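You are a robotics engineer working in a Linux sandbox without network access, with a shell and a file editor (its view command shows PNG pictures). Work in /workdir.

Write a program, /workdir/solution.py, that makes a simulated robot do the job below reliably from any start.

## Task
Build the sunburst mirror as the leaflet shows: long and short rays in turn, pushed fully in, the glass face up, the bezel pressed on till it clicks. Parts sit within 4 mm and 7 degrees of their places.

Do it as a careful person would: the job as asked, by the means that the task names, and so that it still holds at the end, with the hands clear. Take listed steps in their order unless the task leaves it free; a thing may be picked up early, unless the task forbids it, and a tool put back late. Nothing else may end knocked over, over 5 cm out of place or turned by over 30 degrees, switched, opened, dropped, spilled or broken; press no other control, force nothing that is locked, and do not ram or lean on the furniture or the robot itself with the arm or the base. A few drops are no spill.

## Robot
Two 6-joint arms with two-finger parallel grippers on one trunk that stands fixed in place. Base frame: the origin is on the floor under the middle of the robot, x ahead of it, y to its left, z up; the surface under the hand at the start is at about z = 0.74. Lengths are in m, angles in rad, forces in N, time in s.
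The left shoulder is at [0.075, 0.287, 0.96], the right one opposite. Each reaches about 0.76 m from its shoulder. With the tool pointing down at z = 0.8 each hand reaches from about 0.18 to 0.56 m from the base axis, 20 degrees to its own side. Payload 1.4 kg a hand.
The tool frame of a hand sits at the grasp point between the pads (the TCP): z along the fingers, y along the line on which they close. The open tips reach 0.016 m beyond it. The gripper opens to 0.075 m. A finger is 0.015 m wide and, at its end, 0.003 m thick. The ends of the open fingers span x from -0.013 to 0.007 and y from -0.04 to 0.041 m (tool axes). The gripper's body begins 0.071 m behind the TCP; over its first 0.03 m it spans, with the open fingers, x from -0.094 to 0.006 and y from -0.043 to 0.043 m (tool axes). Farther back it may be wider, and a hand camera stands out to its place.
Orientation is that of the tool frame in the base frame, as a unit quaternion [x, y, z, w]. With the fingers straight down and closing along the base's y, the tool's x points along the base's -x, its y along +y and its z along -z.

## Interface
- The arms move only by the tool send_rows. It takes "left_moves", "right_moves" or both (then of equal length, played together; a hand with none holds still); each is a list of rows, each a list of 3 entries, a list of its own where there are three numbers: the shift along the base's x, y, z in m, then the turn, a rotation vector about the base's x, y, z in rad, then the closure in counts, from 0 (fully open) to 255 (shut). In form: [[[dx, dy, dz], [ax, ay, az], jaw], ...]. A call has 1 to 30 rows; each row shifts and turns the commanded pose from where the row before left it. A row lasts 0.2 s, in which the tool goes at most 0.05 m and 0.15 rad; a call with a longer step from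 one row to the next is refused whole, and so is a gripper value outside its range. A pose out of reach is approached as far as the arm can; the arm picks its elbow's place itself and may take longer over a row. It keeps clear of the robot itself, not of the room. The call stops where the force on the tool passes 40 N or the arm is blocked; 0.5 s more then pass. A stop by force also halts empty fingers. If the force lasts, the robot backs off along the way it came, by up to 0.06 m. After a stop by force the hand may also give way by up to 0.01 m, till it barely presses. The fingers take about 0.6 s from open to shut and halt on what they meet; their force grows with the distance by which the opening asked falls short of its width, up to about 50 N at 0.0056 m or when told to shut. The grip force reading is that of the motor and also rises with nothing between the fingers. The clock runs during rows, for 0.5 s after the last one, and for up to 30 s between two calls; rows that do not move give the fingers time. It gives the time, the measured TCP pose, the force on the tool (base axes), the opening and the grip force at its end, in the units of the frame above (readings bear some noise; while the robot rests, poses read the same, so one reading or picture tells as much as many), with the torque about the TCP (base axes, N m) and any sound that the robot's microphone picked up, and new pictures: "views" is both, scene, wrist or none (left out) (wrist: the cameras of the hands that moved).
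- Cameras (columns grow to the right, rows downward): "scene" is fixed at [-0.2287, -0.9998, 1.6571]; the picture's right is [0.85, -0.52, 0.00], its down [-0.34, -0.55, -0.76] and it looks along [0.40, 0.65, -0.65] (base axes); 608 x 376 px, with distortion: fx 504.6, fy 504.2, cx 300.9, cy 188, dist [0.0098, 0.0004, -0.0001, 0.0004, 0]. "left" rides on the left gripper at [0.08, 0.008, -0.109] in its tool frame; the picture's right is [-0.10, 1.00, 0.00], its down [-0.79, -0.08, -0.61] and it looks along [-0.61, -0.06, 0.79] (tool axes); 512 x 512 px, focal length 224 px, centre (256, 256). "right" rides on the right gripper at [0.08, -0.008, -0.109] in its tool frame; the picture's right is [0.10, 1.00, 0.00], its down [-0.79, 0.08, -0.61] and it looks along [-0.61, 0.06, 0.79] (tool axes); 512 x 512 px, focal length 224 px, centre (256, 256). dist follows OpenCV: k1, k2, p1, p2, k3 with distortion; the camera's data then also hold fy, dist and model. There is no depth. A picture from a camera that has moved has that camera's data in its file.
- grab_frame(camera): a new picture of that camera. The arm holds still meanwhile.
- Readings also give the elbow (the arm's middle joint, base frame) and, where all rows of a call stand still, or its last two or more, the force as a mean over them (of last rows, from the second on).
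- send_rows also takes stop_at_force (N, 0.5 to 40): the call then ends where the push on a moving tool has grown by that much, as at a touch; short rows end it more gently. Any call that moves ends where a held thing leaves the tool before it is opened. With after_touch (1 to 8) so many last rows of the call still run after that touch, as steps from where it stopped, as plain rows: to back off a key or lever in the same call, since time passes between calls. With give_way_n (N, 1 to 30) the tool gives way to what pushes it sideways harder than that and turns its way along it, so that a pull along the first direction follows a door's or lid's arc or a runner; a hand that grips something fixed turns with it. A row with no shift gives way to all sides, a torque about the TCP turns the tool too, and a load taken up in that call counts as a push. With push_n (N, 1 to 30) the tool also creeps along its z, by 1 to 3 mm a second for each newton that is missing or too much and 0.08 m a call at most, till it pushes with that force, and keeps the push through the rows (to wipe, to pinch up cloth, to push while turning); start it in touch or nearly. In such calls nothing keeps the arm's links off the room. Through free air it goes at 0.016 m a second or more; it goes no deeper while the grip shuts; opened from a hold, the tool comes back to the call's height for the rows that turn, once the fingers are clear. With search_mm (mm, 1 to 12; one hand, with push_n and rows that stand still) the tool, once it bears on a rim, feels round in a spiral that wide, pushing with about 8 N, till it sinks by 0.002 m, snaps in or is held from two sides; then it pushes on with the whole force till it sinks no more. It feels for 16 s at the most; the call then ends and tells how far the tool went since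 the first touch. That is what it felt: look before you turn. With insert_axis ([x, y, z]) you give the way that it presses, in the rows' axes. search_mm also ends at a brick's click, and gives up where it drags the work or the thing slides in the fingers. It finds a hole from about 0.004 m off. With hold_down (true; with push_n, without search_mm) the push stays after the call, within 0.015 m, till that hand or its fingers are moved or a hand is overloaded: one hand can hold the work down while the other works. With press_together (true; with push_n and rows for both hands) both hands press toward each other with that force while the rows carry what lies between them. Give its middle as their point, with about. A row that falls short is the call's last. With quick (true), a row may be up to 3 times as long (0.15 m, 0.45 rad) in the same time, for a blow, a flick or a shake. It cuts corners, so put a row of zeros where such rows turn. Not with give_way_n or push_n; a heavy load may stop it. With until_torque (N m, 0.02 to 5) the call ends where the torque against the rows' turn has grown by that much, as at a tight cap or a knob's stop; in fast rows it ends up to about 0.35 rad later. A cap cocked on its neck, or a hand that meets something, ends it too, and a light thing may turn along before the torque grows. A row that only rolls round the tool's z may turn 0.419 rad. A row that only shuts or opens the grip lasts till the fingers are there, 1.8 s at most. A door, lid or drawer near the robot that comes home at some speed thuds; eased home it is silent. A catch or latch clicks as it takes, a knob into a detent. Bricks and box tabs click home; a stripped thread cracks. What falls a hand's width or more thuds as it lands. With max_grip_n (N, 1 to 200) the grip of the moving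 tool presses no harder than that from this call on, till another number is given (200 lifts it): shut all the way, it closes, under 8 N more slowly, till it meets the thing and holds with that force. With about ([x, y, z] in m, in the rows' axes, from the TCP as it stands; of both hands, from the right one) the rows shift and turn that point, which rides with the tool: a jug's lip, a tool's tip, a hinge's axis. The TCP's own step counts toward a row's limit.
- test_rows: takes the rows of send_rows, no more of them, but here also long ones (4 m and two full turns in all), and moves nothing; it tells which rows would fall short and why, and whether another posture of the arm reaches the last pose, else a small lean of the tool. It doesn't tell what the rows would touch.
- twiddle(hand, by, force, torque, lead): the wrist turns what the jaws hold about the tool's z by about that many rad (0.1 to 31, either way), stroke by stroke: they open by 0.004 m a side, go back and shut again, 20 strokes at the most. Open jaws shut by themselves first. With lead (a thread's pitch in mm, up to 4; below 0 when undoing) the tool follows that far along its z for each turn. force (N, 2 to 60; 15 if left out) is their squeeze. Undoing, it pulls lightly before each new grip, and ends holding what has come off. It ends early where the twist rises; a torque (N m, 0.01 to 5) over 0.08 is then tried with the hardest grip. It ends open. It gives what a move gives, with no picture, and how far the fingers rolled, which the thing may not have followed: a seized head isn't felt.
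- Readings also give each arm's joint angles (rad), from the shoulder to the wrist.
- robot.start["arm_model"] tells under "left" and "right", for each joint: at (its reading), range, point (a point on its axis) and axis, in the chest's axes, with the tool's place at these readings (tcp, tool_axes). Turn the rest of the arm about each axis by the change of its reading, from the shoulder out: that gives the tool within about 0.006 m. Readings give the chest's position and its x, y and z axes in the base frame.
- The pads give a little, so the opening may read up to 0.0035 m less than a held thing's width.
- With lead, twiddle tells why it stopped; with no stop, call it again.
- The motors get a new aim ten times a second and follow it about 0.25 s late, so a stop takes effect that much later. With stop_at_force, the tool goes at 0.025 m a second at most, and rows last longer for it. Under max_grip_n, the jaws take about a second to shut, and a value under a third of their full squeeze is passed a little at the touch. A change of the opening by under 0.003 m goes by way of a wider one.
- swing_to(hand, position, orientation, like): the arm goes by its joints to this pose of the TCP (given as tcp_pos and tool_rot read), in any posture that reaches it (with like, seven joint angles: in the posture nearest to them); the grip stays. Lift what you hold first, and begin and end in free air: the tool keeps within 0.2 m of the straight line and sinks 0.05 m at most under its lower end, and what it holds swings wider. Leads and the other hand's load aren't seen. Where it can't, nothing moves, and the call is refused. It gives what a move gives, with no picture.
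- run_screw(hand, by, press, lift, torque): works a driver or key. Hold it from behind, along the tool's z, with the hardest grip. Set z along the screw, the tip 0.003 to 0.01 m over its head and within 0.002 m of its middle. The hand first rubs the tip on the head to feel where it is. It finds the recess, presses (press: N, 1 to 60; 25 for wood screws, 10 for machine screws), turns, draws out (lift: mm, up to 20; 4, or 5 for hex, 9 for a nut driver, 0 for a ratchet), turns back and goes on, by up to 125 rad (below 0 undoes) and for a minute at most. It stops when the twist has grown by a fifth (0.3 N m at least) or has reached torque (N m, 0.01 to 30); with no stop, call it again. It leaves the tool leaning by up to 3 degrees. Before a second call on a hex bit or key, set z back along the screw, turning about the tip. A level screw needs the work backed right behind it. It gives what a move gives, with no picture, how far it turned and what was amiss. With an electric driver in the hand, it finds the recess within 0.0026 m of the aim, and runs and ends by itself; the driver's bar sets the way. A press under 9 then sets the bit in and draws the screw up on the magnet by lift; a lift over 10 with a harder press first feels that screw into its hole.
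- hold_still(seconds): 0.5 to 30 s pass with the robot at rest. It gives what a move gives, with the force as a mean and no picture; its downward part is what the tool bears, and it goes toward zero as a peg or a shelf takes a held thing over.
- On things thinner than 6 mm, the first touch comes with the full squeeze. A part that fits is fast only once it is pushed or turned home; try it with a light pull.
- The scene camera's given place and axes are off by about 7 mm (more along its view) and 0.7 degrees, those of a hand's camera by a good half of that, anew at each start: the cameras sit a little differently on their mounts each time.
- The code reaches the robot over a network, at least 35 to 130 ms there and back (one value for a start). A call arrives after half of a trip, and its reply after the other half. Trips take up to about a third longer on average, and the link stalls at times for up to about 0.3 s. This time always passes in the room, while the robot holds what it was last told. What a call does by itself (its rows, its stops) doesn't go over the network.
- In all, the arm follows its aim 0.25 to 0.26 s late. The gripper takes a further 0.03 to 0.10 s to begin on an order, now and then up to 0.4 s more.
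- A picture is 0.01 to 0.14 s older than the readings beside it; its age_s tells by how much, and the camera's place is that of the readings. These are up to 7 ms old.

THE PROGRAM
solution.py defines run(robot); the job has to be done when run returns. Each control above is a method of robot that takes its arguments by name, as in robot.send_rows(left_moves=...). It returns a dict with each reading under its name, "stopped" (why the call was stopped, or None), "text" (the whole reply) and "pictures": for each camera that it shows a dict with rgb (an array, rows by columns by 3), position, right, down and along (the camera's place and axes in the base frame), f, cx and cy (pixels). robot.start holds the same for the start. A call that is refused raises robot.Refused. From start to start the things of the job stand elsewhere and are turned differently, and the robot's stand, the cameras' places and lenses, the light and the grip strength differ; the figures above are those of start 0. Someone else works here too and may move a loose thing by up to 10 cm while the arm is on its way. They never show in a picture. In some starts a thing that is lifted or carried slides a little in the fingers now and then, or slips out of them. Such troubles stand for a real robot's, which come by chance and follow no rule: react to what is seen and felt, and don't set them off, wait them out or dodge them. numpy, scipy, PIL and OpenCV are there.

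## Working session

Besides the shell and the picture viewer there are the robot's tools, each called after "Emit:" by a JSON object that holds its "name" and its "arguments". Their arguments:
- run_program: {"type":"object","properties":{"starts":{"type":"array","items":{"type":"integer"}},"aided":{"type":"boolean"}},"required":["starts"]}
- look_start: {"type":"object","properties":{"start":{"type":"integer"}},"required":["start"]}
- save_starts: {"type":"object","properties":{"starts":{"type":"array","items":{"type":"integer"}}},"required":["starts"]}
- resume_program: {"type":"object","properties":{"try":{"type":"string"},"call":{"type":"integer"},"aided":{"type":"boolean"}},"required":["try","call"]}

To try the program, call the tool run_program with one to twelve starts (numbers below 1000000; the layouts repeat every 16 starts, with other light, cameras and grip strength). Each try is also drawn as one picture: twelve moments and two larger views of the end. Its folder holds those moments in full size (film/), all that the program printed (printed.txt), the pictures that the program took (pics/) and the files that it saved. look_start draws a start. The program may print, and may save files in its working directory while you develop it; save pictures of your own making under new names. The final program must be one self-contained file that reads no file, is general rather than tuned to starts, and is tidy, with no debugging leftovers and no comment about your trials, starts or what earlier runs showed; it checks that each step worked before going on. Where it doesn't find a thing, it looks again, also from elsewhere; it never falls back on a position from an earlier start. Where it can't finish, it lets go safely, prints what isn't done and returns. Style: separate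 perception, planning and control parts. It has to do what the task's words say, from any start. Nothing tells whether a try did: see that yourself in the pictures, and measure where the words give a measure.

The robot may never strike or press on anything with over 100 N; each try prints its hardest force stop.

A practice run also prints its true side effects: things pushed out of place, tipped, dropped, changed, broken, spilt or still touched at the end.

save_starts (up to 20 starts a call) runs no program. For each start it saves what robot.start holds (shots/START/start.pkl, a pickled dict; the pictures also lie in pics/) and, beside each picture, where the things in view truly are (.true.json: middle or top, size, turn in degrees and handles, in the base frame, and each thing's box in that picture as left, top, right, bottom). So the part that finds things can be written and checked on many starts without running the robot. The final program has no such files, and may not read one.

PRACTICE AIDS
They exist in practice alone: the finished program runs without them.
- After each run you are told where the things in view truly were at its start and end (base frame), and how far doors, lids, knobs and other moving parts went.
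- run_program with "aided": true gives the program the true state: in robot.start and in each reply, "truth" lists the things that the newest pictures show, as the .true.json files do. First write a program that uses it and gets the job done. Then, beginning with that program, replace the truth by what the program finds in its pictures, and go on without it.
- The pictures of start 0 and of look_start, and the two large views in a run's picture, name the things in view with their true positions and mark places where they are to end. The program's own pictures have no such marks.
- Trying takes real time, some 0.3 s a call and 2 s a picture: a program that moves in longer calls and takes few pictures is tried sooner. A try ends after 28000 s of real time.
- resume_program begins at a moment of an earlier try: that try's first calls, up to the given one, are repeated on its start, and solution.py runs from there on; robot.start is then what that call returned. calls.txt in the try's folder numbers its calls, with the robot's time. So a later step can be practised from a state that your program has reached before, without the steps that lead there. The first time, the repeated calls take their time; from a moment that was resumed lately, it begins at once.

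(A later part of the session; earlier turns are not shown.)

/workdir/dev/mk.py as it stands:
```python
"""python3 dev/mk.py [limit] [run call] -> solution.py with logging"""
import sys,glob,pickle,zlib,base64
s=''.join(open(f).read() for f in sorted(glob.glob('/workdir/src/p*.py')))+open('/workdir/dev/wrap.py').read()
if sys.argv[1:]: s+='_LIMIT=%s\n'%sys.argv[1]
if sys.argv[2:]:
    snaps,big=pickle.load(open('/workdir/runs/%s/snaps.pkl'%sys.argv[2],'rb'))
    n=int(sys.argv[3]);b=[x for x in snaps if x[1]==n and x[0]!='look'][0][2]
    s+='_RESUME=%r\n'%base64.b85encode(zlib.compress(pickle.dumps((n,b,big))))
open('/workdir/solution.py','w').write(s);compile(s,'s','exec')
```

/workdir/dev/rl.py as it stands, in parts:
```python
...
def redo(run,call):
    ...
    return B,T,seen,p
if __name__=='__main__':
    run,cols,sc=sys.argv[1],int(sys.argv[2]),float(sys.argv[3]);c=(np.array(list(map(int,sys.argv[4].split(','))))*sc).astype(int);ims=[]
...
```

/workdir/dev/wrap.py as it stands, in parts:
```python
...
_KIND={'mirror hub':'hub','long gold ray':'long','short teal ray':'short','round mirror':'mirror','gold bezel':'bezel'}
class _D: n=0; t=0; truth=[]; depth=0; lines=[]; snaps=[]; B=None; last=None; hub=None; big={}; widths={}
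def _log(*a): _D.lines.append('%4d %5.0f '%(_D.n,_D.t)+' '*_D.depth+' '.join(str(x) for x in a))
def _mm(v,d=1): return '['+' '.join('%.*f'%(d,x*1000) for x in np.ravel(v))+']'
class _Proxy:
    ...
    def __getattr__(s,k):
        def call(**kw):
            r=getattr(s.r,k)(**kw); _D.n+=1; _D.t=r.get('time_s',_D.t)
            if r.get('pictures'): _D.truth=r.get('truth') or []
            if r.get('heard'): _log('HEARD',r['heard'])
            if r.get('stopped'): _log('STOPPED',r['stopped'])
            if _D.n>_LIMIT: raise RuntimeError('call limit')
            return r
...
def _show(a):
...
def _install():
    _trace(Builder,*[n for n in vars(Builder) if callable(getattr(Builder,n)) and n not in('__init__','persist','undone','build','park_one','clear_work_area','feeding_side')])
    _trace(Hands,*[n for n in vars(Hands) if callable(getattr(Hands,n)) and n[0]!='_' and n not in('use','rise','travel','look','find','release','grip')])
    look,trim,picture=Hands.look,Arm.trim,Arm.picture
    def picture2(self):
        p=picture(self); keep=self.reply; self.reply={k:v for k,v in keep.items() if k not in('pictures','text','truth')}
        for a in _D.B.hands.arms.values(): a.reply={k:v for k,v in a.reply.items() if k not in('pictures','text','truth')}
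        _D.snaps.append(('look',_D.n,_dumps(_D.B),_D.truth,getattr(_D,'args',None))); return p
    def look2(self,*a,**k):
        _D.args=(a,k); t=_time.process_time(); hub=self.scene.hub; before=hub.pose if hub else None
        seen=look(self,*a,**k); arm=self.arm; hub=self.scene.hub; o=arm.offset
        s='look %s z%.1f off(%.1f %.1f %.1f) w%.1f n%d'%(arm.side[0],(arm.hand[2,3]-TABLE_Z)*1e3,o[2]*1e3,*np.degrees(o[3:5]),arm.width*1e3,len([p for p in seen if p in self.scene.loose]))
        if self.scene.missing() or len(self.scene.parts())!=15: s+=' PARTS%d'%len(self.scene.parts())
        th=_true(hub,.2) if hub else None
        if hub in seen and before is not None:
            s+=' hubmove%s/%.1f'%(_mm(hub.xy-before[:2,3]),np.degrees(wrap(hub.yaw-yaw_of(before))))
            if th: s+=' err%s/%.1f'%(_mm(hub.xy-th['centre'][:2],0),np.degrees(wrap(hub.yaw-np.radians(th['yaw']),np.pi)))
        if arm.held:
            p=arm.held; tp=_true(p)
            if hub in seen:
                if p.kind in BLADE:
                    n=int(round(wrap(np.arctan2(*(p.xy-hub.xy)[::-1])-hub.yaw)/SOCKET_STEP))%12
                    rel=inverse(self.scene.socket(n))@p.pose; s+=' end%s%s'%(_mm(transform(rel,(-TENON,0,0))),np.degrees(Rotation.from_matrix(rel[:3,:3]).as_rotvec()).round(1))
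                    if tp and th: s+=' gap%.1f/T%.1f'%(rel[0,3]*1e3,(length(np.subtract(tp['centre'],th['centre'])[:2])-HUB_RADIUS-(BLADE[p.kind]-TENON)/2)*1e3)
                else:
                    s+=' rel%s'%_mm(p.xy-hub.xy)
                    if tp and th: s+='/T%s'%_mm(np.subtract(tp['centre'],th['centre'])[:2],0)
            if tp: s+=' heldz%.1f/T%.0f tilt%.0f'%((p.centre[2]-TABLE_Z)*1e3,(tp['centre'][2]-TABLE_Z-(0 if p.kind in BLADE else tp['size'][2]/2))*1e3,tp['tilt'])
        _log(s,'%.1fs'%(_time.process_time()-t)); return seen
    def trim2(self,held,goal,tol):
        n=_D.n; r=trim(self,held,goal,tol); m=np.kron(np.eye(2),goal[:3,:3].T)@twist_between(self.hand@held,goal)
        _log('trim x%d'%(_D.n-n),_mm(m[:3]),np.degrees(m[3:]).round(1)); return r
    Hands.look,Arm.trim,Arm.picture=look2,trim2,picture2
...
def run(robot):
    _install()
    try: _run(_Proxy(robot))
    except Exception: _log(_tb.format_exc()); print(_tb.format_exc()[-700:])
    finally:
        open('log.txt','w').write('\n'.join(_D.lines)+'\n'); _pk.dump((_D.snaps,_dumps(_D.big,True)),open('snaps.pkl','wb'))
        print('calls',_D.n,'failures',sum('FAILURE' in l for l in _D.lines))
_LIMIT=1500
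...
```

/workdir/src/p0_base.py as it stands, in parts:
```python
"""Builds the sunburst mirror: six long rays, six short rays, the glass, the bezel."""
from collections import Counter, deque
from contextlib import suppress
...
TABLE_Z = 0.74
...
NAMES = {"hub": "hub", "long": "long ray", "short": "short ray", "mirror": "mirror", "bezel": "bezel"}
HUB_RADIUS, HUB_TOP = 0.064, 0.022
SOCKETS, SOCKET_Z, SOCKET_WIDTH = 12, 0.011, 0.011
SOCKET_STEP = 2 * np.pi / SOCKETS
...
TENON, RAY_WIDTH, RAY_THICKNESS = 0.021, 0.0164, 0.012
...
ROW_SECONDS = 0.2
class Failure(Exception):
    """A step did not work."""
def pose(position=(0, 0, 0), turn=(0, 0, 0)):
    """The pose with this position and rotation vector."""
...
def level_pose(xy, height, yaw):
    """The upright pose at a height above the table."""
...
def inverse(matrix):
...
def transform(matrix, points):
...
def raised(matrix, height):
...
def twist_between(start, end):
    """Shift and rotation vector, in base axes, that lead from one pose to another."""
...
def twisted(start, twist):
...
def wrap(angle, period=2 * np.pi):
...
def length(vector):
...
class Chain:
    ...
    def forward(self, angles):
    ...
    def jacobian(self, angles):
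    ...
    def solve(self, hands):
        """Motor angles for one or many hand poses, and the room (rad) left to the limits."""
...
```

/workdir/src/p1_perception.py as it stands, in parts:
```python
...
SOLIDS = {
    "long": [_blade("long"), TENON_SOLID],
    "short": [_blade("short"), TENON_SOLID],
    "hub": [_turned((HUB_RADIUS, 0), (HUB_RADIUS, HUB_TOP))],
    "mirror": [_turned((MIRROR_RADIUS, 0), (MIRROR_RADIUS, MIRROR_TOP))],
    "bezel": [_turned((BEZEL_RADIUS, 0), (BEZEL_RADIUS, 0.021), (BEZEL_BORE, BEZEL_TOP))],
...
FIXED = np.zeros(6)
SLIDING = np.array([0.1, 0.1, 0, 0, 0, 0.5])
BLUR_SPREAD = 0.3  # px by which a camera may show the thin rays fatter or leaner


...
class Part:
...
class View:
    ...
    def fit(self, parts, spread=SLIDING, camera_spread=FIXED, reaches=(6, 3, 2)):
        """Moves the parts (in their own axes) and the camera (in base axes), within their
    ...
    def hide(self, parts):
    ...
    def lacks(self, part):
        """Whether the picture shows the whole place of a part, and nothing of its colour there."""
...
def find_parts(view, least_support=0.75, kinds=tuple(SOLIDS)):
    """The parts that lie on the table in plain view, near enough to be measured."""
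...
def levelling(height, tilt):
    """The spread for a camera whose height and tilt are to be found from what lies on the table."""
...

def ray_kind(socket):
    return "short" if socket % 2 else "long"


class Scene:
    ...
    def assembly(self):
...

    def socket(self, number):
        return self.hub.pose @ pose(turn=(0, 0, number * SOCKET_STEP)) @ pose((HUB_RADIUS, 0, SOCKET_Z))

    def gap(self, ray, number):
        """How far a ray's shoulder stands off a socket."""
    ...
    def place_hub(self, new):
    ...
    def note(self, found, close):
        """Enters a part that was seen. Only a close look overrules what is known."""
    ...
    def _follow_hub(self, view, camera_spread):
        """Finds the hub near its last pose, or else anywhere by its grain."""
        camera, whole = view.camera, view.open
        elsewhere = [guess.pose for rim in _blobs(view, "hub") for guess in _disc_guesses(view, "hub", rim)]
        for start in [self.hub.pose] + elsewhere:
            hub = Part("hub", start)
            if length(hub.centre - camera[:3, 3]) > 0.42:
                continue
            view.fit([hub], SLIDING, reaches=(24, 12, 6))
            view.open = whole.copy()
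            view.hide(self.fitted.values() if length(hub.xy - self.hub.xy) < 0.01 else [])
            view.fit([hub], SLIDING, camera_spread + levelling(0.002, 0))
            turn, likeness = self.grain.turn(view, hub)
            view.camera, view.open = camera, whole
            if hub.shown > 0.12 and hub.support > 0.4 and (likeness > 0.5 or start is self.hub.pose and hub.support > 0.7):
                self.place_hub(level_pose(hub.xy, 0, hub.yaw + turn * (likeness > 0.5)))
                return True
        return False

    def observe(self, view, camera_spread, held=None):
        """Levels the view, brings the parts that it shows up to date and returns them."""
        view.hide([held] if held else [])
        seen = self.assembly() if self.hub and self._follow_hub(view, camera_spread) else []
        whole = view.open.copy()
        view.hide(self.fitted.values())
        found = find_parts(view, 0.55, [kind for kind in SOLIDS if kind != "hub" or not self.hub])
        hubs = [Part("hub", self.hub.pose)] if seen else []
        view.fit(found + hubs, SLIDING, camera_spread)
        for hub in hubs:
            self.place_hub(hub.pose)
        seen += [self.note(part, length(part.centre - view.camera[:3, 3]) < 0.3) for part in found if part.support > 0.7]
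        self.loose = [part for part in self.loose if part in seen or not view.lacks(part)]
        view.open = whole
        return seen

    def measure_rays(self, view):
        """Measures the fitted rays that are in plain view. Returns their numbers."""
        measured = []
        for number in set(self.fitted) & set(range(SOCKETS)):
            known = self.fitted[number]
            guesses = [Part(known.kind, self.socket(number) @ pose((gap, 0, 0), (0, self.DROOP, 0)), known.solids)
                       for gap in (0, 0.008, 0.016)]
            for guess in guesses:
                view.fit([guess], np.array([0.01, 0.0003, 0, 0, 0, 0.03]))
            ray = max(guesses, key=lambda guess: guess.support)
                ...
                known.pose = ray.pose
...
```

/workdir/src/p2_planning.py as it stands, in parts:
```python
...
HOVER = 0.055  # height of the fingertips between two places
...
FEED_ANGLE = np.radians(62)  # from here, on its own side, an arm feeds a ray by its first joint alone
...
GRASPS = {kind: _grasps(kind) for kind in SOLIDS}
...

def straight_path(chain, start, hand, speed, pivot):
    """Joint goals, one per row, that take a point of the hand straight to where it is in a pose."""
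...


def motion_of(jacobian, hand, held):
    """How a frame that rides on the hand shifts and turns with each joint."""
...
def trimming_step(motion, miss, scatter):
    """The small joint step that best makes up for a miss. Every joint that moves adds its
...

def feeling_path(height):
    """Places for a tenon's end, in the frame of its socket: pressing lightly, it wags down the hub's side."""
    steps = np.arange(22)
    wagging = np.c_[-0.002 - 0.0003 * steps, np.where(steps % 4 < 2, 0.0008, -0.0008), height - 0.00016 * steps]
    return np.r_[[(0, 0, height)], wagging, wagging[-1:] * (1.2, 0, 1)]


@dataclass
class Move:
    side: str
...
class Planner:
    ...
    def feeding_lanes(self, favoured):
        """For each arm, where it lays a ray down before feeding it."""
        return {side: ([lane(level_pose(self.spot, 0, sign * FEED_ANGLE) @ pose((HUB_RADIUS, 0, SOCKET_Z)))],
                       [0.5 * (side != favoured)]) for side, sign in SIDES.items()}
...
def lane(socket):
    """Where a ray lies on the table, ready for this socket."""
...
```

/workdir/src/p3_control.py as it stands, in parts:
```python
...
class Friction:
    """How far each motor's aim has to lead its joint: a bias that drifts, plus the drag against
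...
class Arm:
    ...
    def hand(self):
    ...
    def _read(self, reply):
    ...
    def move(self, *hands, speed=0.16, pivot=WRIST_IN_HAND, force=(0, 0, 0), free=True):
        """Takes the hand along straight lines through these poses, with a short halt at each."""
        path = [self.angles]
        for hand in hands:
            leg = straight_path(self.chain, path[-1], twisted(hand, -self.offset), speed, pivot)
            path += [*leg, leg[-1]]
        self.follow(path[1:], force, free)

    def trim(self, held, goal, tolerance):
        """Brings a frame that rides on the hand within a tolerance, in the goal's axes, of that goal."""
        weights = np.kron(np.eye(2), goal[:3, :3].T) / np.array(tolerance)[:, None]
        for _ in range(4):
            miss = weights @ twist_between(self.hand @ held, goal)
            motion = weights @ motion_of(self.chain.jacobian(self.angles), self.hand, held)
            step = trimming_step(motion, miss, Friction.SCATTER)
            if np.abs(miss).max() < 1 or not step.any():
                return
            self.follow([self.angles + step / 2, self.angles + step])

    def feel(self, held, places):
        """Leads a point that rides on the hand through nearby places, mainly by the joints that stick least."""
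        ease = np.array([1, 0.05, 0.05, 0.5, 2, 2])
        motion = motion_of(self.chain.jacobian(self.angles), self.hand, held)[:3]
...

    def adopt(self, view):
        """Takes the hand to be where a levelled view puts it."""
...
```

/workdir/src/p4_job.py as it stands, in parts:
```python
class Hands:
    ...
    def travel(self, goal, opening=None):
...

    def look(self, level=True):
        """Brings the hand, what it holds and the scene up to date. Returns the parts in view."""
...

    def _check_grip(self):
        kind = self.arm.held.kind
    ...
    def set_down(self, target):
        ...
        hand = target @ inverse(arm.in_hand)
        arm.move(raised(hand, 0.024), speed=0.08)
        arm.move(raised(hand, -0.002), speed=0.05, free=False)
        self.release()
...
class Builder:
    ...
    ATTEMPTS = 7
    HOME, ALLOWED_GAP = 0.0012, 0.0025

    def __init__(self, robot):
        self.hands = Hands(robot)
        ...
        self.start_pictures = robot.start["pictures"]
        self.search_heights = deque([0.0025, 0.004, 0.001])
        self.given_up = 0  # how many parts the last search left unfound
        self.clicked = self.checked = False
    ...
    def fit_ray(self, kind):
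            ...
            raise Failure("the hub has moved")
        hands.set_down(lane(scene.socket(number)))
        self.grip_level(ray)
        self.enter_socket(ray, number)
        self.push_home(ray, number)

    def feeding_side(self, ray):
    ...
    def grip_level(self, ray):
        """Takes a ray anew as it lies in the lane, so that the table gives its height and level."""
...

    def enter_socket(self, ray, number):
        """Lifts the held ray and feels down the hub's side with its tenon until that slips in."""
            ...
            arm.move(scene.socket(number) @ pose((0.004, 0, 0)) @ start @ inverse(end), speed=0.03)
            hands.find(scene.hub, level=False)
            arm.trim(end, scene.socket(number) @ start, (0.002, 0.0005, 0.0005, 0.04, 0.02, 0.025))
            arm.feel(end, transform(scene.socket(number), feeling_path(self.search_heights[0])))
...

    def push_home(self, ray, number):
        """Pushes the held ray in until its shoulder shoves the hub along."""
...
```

View /workdir/dev/m.jpg

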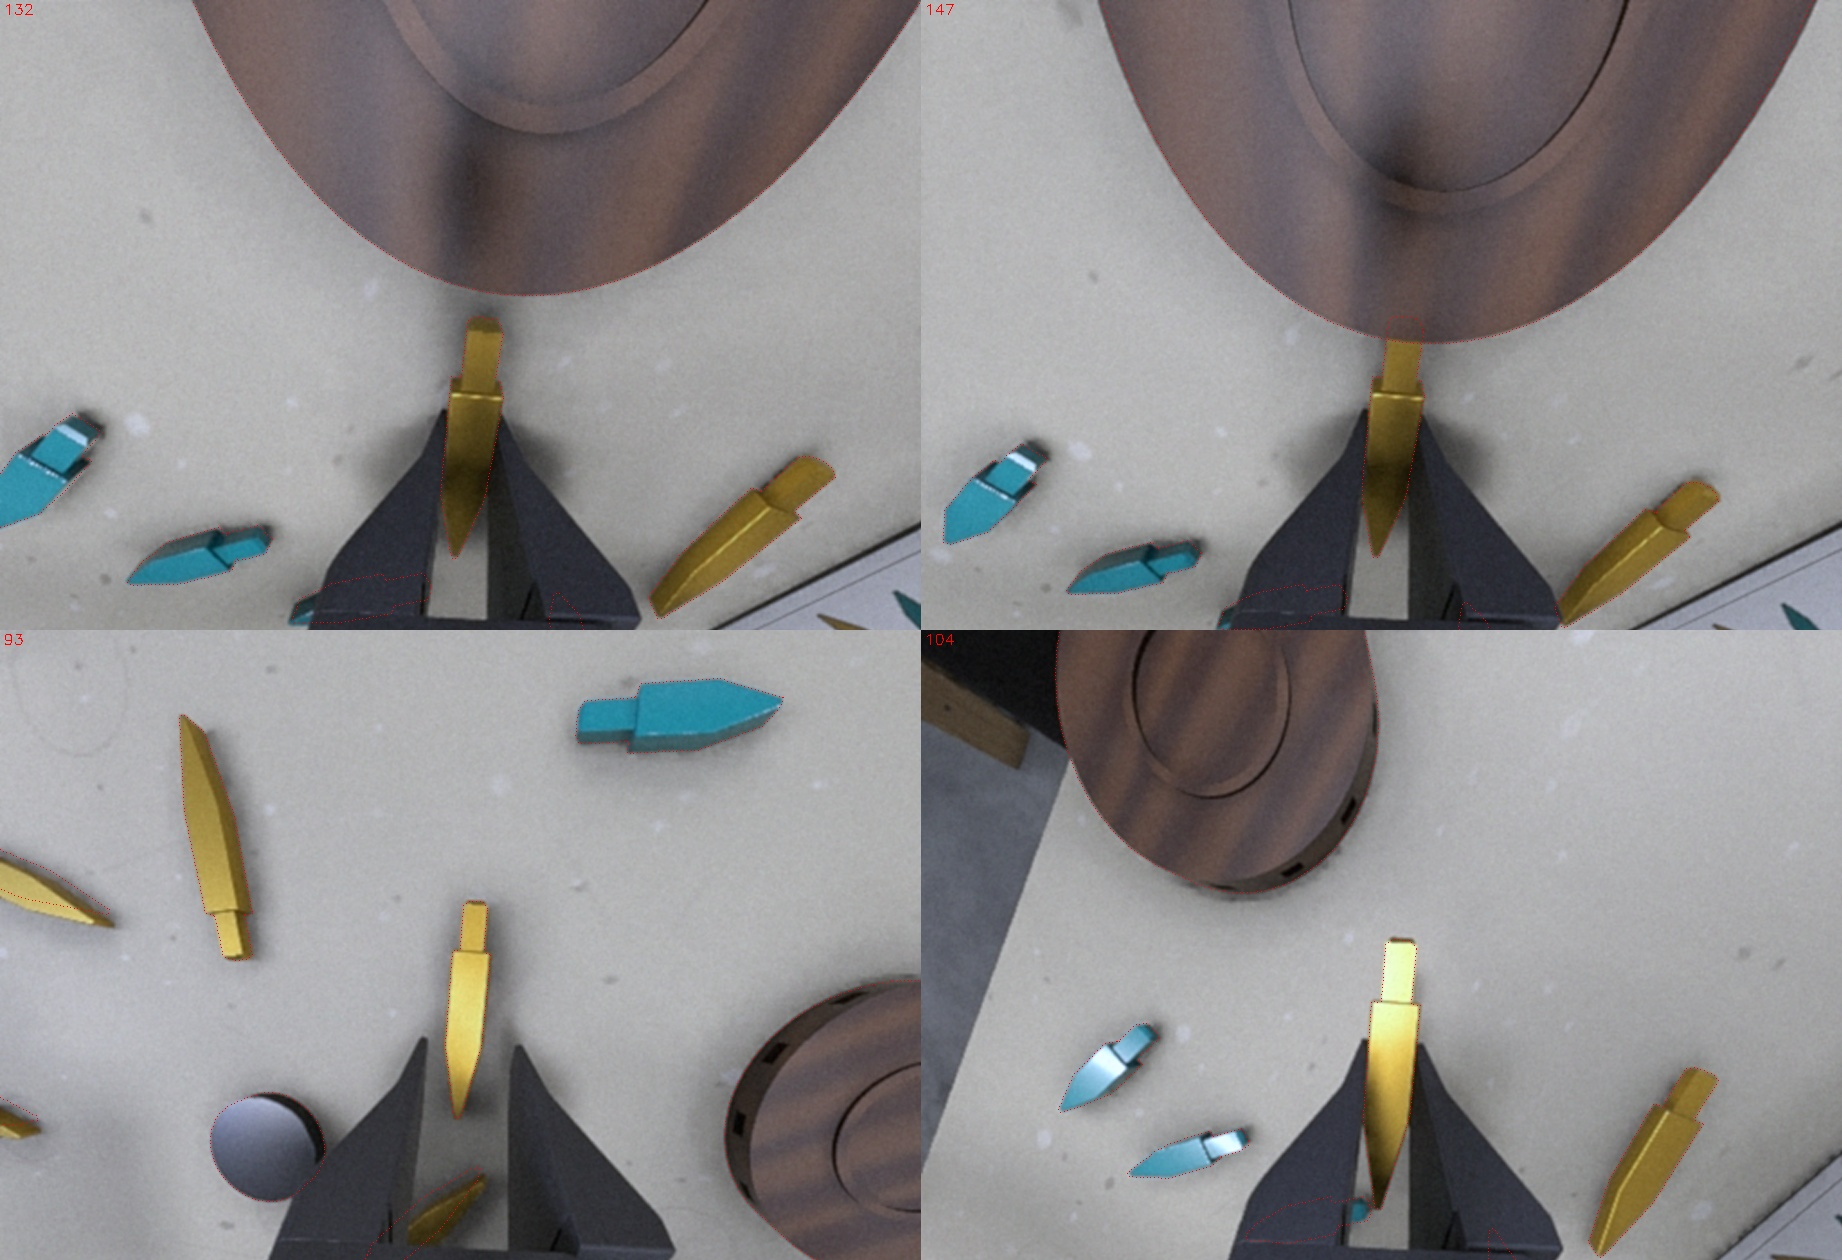

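```bash
cd /workdir/dev; cat > z1.py <<'EOF'
from rl import *
B,T,seen,p=redo('026',93);H=B.hands;a=H.arm
def follow(path,force=(0,0,0),free=False):
    for q in path[::2]:
        h=twisted(a.chain.forward(q),a.offset);print(_show(h),q.round(2),_mm((h@a.in_hand)[:3,3],0) if a.held else '')
    a.angles=path[-1];print()
    if a.held:a.held.pose=a.hand@a.in_hand
ray=min(B.scene.loose,key=lambda p:length(p.xy-(.421,.192)))
a.angles=a.chain.solve(twisted(ray.pose@GRASPS['long'][0][23],-a.offset))[0];a.held=ray;a.in_hand=inverse(a.hand)@ray.pose;a.follow=follow
t=lane(B.scene.socket(6));H.travel(raised(t,TABLE_Z+HOVER-t[2,3])@inverse(a.in_hand))
EOF
python3 z1.py
```

```text
Traceback (most recent call last):
  File "/workdir/dev/z1.py", line 10, in <module>
    t=lane(B.scene.socket(6));H.travel(raised(t,TABLE_Z+HOVER-t[2,3])@inverse(a.in_hand))
                              ~~~~~~~~^^^^^^^^^^^^^^^^^^^^^^^^^^^^^^^^^^^^^^^^^^^^^^^^^^^
  File "/workdir/src/p4_job.py", line 36, in travel
    self.rise()
    ~~~~~~~~~^^
  File "/workdir/src/p4_job.py", line 33, in rise
    arm.move(*way, pose((*shift, lack)) @ hand, speed=0.07)
    ~~~~~~~~^^^^^^^^^^^^^^^^^^^^^^^^^^^^^^^^^^^^^^^^^^^^^^^
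  File "/workdir/src/p3_control.py", line 112, in move
    self.follow(path[1:], force, free)
    ~~~~~~~~~~~^^^^^^^^^^^^^^^^^^^^^^^
  File "/workdir/dev/z1.py", line 5, in follow
    h=twisted(a.chain.forward(q),a.offset);print(_show(h),q.round(2),_mm((h@a.in_hand)[:3,3],0) if a.held else '')
                                                 ^^^^^
NameError: name '_show' is not defined
```

```bash
cd /workdir/dev; sed -i "s/^if __name__=='__main__':/__all__=[k for k in globals() if not k.startswith('__')]\nif __name__=='__main__':/" rl.py; python3 z1.py
```

```text
[428 189 757][174 -10  24] [ 1.1   1.24  0.86  0.66  1.86 -1.91] [446 187 758]
[428 189 781][174 -10  24] [ 1.1   1.2   0.84  0.72  1.86 -1.91] [446 187 783]
[428 189 793][174 -10  24] [ 1.1   1.18  0.83  0.75  1.86 -1.91] [446 187 795]

[430 166 791][164 -12  20] [ 1.07  1.15  0.88  0.77  1.83 -1.74] [447 161 791]
[428 120 784][142 -14  12] [ 1.02  1.09  0.96  0.8   1.77 -1.4 ] [443 109 782]
[421 78 779][119 -13   5] [ 0.96  1.04  1.04  0.83  1.71 -1.07] [431 63 774]
[410 41 775][97 -9  0] [ 0.89  1.    1.1   0.87  1.64 -0.75] [414 24 769]
[398 11 773][74 -3 -2] [ 0.82  0.97  1.15  0.9   1.57 -0.43] [394 -6 767]
[388 -13 774][52  2 -1] [ 0.74  0.95  1.2   0.93  1.5  -0.12] [377 -26 768]
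[381 -31 778][29  6  3] [0.65 0.93 1.23 0.96 1.43 0.19] [366 -40 773]
[381 -46 782][6 7 9] [0.56 0.92 1.26 1.   1.36 0.49] [363 -48 779]
[388 -61 787][-17   4  16] [0.46 0.93 1.27 1.04 1.29 0.78] [371 -56 786]
[403 -77 792][-39  -2  21] [0.36 0.94 1.26 1.09 1.23 1.07] [389 -66 792]
[423 -98 793][-61 -10  24] [0.26 0.97 1.24 1.15 1.17 1.36] [414 -82 795]
```

```bash
cd /workdir; cat > dev/ed.py <<'EOF'
import glob
def rep(old,new):
    hits=[(f,open(f).read()) for f in sorted(glob.glob('/workdir/src/p*.py'))]
    hits=[(f,s) for f,s in hits if old in s]
    assert len(hits)==1 and hits[0][1].count(old)==1,(len(hits),old[:80])
    open(hits[0][0],'w').write(hits[0][1].replace(old,new))
def between(a,b,new):
    """replace from a (inclusive) up to b (exclusive)"""
    hits=[(f,open(f).read()) for f in sorted(glob.glob('/workdir/src/p*.py'))]
    hits=[(f,s) for f,s in hits if a in s]
    assert len(hits)==1 and hits[0][1].count(a)==1,(len(hits),a)
    f,s=hits[0];i=s.index(a);j=s.index(b,i+len(a)) if b else len(s)
    open(f,'w').write(s[:i]+new+s[j:])
EOF
cd dev; python3 - <<'EOF'
from ed import *
between('def straight_path(','def motion_of','''def straight_path(chain, start, hand, speed, pivot, corners):
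    """Joint goals, one per row, that take the hand to a pose. Seen from above, the pivot goes
    straight; seen from the side, so does the lowest of the corners. Both ride on the hand."""
    end, room = chain.solve(hand)
    if room < -0.04:
        raise Failure(f"an arm cannot reach {hand[:3, 3].round(3).tolist()}")
    distance = max(length(hand[:3, 3] - chain.forward(start)[:3, 3]), 0.2 * np.abs(end - start)[3:].max())
    blend = np.linspace(start, end, int(distance / (speed * ROW_SECONDS)) + 2)
    hands = chain.forward(blend)
    places = np.c_[transform(hands, [pivot])[:, 0, :2], transform(hands, corners)[..., 2].min(axis=1)]
    hands[:, :3, 3] += np.linspace(places[0], places[-1], len(places)) - places
    path, room = chain.solve(hands)
    return np.where(room[:, None] > -0.08, path, blend)[1:]


''')
rep('''        path = [self.angles]
        for hand in hands:
            leg = straight_path(self.chain, path[-1], twisted(hand, -self.offset), speed, pivot)
''','''        path = [self.angles]
        corners = transform(self.in_hand, np.concatenate(self.held.solids)) if self.held else np.zeros((1, 3))
        for hand in hands:
            leg = straight_path(self.chain, path[-1], twisted(hand, -self.offset), speed, pivot, corners)
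''')
between('    def trim(self, held','    def feel(','''    def trim(self, held, goal, tolerance):
        """Brings a frame that rides on the hand within a tolerance, in the goal's axes, of that goal.
        Returns whether that took a move."""
        weights = np.kron(np.eye(2), goal[:3, :3].T) / np.array(tolerance)[:, None]
        for moves in range(3):
            miss = weights @ twist_between(self.hand @ held, goal)
            motion = weights @ motion_of(self.chain.jacobian(self.angles), self.hand, held)
            step = trimming_step(motion, miss, Friction.SCATTER)
            if np.abs(miss).max() < 1 or not step.any():
                return moves > 0
            self.follow([self.angles + step / 2, self.angles + step])
        return True

''')
between('    def observe(self, view','    def measure_rays','''    def observe(self, view, camera_spread, held=None):
        """Levels the view, brings the parts that it shows up to date and returns them."""
        whole = view.open.copy()
        view.hide([held] if held else [])
        seen = self.assembly() if self.hub and self._follow_hub(view, camera_spread) else []
        view.hide(self.fitted.values())
        found = find_parts(view, 0.55, [kind for kind in SOLIDS if kind != "hub" or not self.hub])
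        hubs = [Part("hub", self.hub.pose)] if seen else []
        view.fit(found + hubs, SLIDING, camera_spread)
        for hub in hubs:
            self.place_hub(hub.pose)
        seen += [self.note(part, length(part.centre - view.camera[:3, 3]) < 0.3) for part in found if part.support > 0.7]
        self.loose = [part for part in self.loose if part in seen or not view.lacks(part)]
        view.open = whole
        return seen

''')
rep("view.fit([hub], SLIDING, camera_spread + levelling(0.002, 0))","view.fit([hub], SLIDING, camera_spread)")
between('    def look(self, level','    def _check_grip','''    def look(self, afresh=True):
        """Brings the hand, what it holds and the scene up to date, and returns the parts in view.
        After a small move it can build on the last look instead of starting afresh."""
        arm = self.arm
        if afresh:
            arm.adopt(arm.chain.forward(arm.angles))
        view = self.view = arm.view()
        seen = self.scene.observe(view, levelling(0.002, 0.006 if afresh else 0.002), arm.held)
        arm.adopt(view.hand)
        if arm.held:
            self._check_grip()
            view.hide([self.scene.hub] if arm.held.pose[2, 3] < TABLE_Z + 0.018 else [])
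            view.fit([arm.held], SLIPPING if afresh else SLIPPING * (SLIDING > 0), reaches=(12, 6, 3, 2))
            arm.in_hand = inverse(view.hand) @ arm.held.pose
        return seen

    def find(self, part, afresh=True):
        if part not in self.look(afresh):
            raise Failure(f"the {NAMES[part.kind]} is not where it was")

    def line_up(self, point, goal, tolerance):
        """Looks and trims until a frame on the held part is at a pose in the hub's frame."""
        for _ in range(3):
            self.find(self.scene.hub, afresh=False)
            if not self.arm.trim(self.arm.in_hand @ point, self.scene.hub.pose @ goal, tolerance):
                return

''')
between('    def adopt(self, view)',None,'''    def adopt(self, hand):
        """Takes the hand to be at this pose, whatever the joints say."""
        self.offset = twist_between(self.chain.forward(self.angles), hand)
        self._read(self.reply)
''')
rep("SLIDING = np.array([0.1, 0.1, 0, 0, 0, 0.5])\n","SLIDING = np.array([0.1, 0.1, 0, 0, 0, 0.5])\nSLIPPING = np.array([0.005, 0.002, 0.0005, 0.005, 0.02, 0.03])\n")
rep('''    def socket(self, number):
        return self.hub.pose @ pose(turn=(0, 0, number * SOCKET_STEP)) @ pose((HUB_RADIUS, 0, SOCKET_Z))
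''','''    def socket(self, number):
        return self.hub.pose @ socket_in_hub(number)
''')
rep('''def ray_kind(socket):''','''def socket_in_hub(number):
    return pose(turn=(0, 0, number * SOCKET_STEP)) @ pose((HUB_RADIUS, 0, SOCKET_Z))


def ray_kind(socket):''')
rep("lane(level_pose(self.spot, 0, sign * FEED_ANGLE) @ pose((HUB_RADIUS, 0, SOCKET_Z)))","lane(level_pose(self.spot, 0, sign * FEED_ANGLE) @ socket_in_hub(0))")
rep('''        hands.set_down(lane(scene.socket(number)))
        self.grip_level(ray)
        self.enter_socket(ray, number)
        self.push_home(ray, number)
''','''        for heights in self.FEELING_HEIGHTS:
            hands.set_down(lane(scene.socket(number)))
            self.grip_level(ray)
            if any(self.enter_socket(ray, number, height) for height in heights):
                return self.push_home(ray, number)
        hands.set_down(lane(scene.socket(number)))
        raise Failure("a ray does not find its socket")
''')
between('    def enter_socket(','    def push_home','''    def enter_socket(self, ray, number, height):
        """Lifts the held ray and feels down the hub's side with its tenon. Returns whether that slips in."""
        hands, scene, arm = self.hands, self.scene, self.hands.arm
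        end, start = pose((-TENON, 0, 0)), socket_in_hub(number) @ pose((0.002, 0, height), (0, 0.025, 0))
        arm.move(scene.hub.pose @ start @ pose((0.003, 0, 0)) @ inverse(arm.in_hand @ end), speed=0.03)
        hands.line_up(end, start, (0.002, 0.0006, 0.0006, 0.04, 0.02, 0.025))
        arm.feel(arm.in_hand @ end, transform(scene.socket(number), feeling_path(height)))
        hands.find(scene.hub, afresh=False)
        return scene.gap(ray, number) < TENON - 0.003

''')
rep("            hands.find(scene.hub, level=False)\n            if scene.gap(ray, number) < self.HOME","            hands.find(scene.hub, afresh=False)\n            if scene.gap(ray, number) < self.HOME")
rep("        self.search_heights = deque([0.0025, 0.004, 0.001])\n","")
rep("    HOME, ALLOWED_GAP = 0.0012, 0.0025\n","    HOME, ALLOWED_GAP = 0.0012, 0.0025\n    FEELING_HEIGHTS = [(0.0018, 0.0028), (0.001, 0.002), (0.0038, 0.0)]\n")
rep("from collections import Counter, deque","from collections import Counter")
rep("        arm.move(raised(hand, 0.024), speed=0.08)\n        arm.move(raised(hand, -0.002)","        arm.move(raised(hand, np.clip(arm.hand[2, 3] - hand[2, 3], 0.004, 0.024)), speed=0.08)\n        arm.move(raised(hand, -0.002)")
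between('def feeling_path','@dataclass\nclass Move','''def feeling_path(height):
    """Places for a tenon's end, in the frame of its socket: pressing lightly, it wags down the hub's side."""
    steps = np.arange(22)
    wagging = np.c_[-0.002 - 0.00035 * steps, np.where(steps % 4 < 2, 0.0008, -0.0008), height - 0.00012 * steps]
    return np.r_[[(0, 0, height)], wagging, wagging[-1] * [(1.2, 0, 1), (1.4, 0, 1)]]


''')
EOF
cd ..; python3 - <<'EOF'
s=open('dev/wrap.py').read()
s=s.replace("r=getattr(s.r,k)(**kw);","t0=_time.time(); r=getattr(s.r,k)(**kw); _D.real[bool(r.get('pictures'))]+=_time.time()-t0;").replace("class _D: n=0;","class _D: real=[0,0]; n=0;")
s=s.replace("except Exception: _log(_tb.format_exc()); print(_tb.format_exc()[-700:])","except Exception as e: print('limit' if 'call limit' in str(e) else _tb.format_exc()[-900:])")
s=s.replace("print('calls',_D.n,","print('real',np.round(_D.real),'calls',_D.n,")
s=s.replace("            if hub in seen:\n                if p.kind","            s+=' sup%.2f slid%s'%(p.support,_mm((inverse(ih)@arm.in_hand)[:3,3]))\n            if hub in seen and length(p.xy-hub.xy)<.16:\n                if p.kind")
s=s.replace("_D.args=(a,k);","_D.args=(a,k); ih=self.arm.in_hand;").replace("'release','grip')","'release','grip','line_up')")
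s=s.replace("np.degrees(Rotation.from_matrix(rel[:3,:3]).as_rotvec()).round(1))","_mm(np.degrees(Rotation.from_matrix(rel[:3,:3]).as_rotvec())/1e3))").replace("_log(s,'%.1fs'%(_time.process_time()-t))","_log(s)").replace("np.degrees(m[3:]).round(1))","_mm(np.degrees(m[3:])/1e3))")
open('dev/wrap.py','w').write(s)
EOF
python3 dev/mk.py 330 026_start2 30
```

```text
(no output)
```

Emit:
{"name": "resume_program", "arguments": {"try": "026_start2", "call": 30, "aided": true}}

```text
start 2: the program ran to its end; ended at 660 s after 287 calls; force stops 0; side effects: none; picture: runs/027_start2/film.png
truly, at the start (base frame, m): mirror hub middle [0.44, 0.08, 0.752], turned -90.0 degrees; long gold ray middle [0.37, 0.499, 0.746], turned -107.0 degrees; short teal ray middle [0.309, -0.199, 0.746], turned -107.0 degrees; long gold ray middle [0.291, 0.082, 0.746], turned -93.0 degrees; short teal ray middle [0.486, -0.064, 0.746], turned -39.0 degrees; long gold ray middle [0.423, 0.196, 0.746], turned 175.0 degrees; short teal ray middle [0.337, -0.108, 0.746], turned -80.0 degrees; long gold ray middle [0.489, 0.422, 0.746], turned -114.0 degrees; short teal ray middle [0.551, -0.171, 0.746], turned 146.0 degrees; long gold ray middle [0.5, 0.311, 0.746], turned 5.0 degrees; short teal ray middle [0.534, 0.116, 0.746], turned -92.0 degrees; long gold ray middle [0.557, -0.076, 0.746], turned -76.0 degrees; short teal ray middle [0.442, -0.206, 0.746], turned -129.0 degrees; round mirror middle [0.354, 0.303, 0.747], turned 21.0 degrees; gold bezel middle [0.606, -0.332, 0.752], turned -33.0 degrees; leaflet middle [0.679, 0.08, 0.887], turned -90.0 degrees
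truly, at the end (base frame, m): mirror hub middle [0.378, 0.002, 0.752], turned -117.0 degrees; long gold ray middle [0.37, 0.499, 0.746], turned -107.0 degrees; short teal ray middle [0.309, -0.199, 0.746], turned -107.0 degrees; long gold ray middle [0.429, -0.076, 0.75], turned -57.0 degrees; short teal ray middle [0.488, -0.231, 0.746], turned 49.0 degrees; long gold ray middle [0.336, -0.081, 0.75], turned -116.0 degrees; short teal ray middle [0.369, -0.213, 0.746], turned -126.0 degrees; long gold ray middle [0.47, 0.203, 0.746], turned 152.0 degrees; short teal ray middle [0.551, -0.171, 0.746], turned 146.0 degrees; long gold ray middle [0.472, 0.007, 0.75], turned 4.0 degrees; short teal ray middle [0.534, 0.116, 0.746], turned -92.0 degrees; long gold ray middle [0.557, -0.076, 0.746], turned -76.0 degrees; short teal ray middle [0.442, -0.206, 0.746], turned -129.0 degrees; round mirror middle [0.354, 0.303, 0.747], turned 21.0 degrees; gold bezel middle [0.606, -0.332, 0.752], turned -33.0 degrees; oak table top middle [0.4, -0.55, 0.796], turned -90.0 degrees
Stopped: the hub has moved.
Not done: fitting 9 of the rays; checking that the rays are fully in; laying the mirror in; pressing the bezel on.
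real [525.  93.] calls 317 failures 9
```

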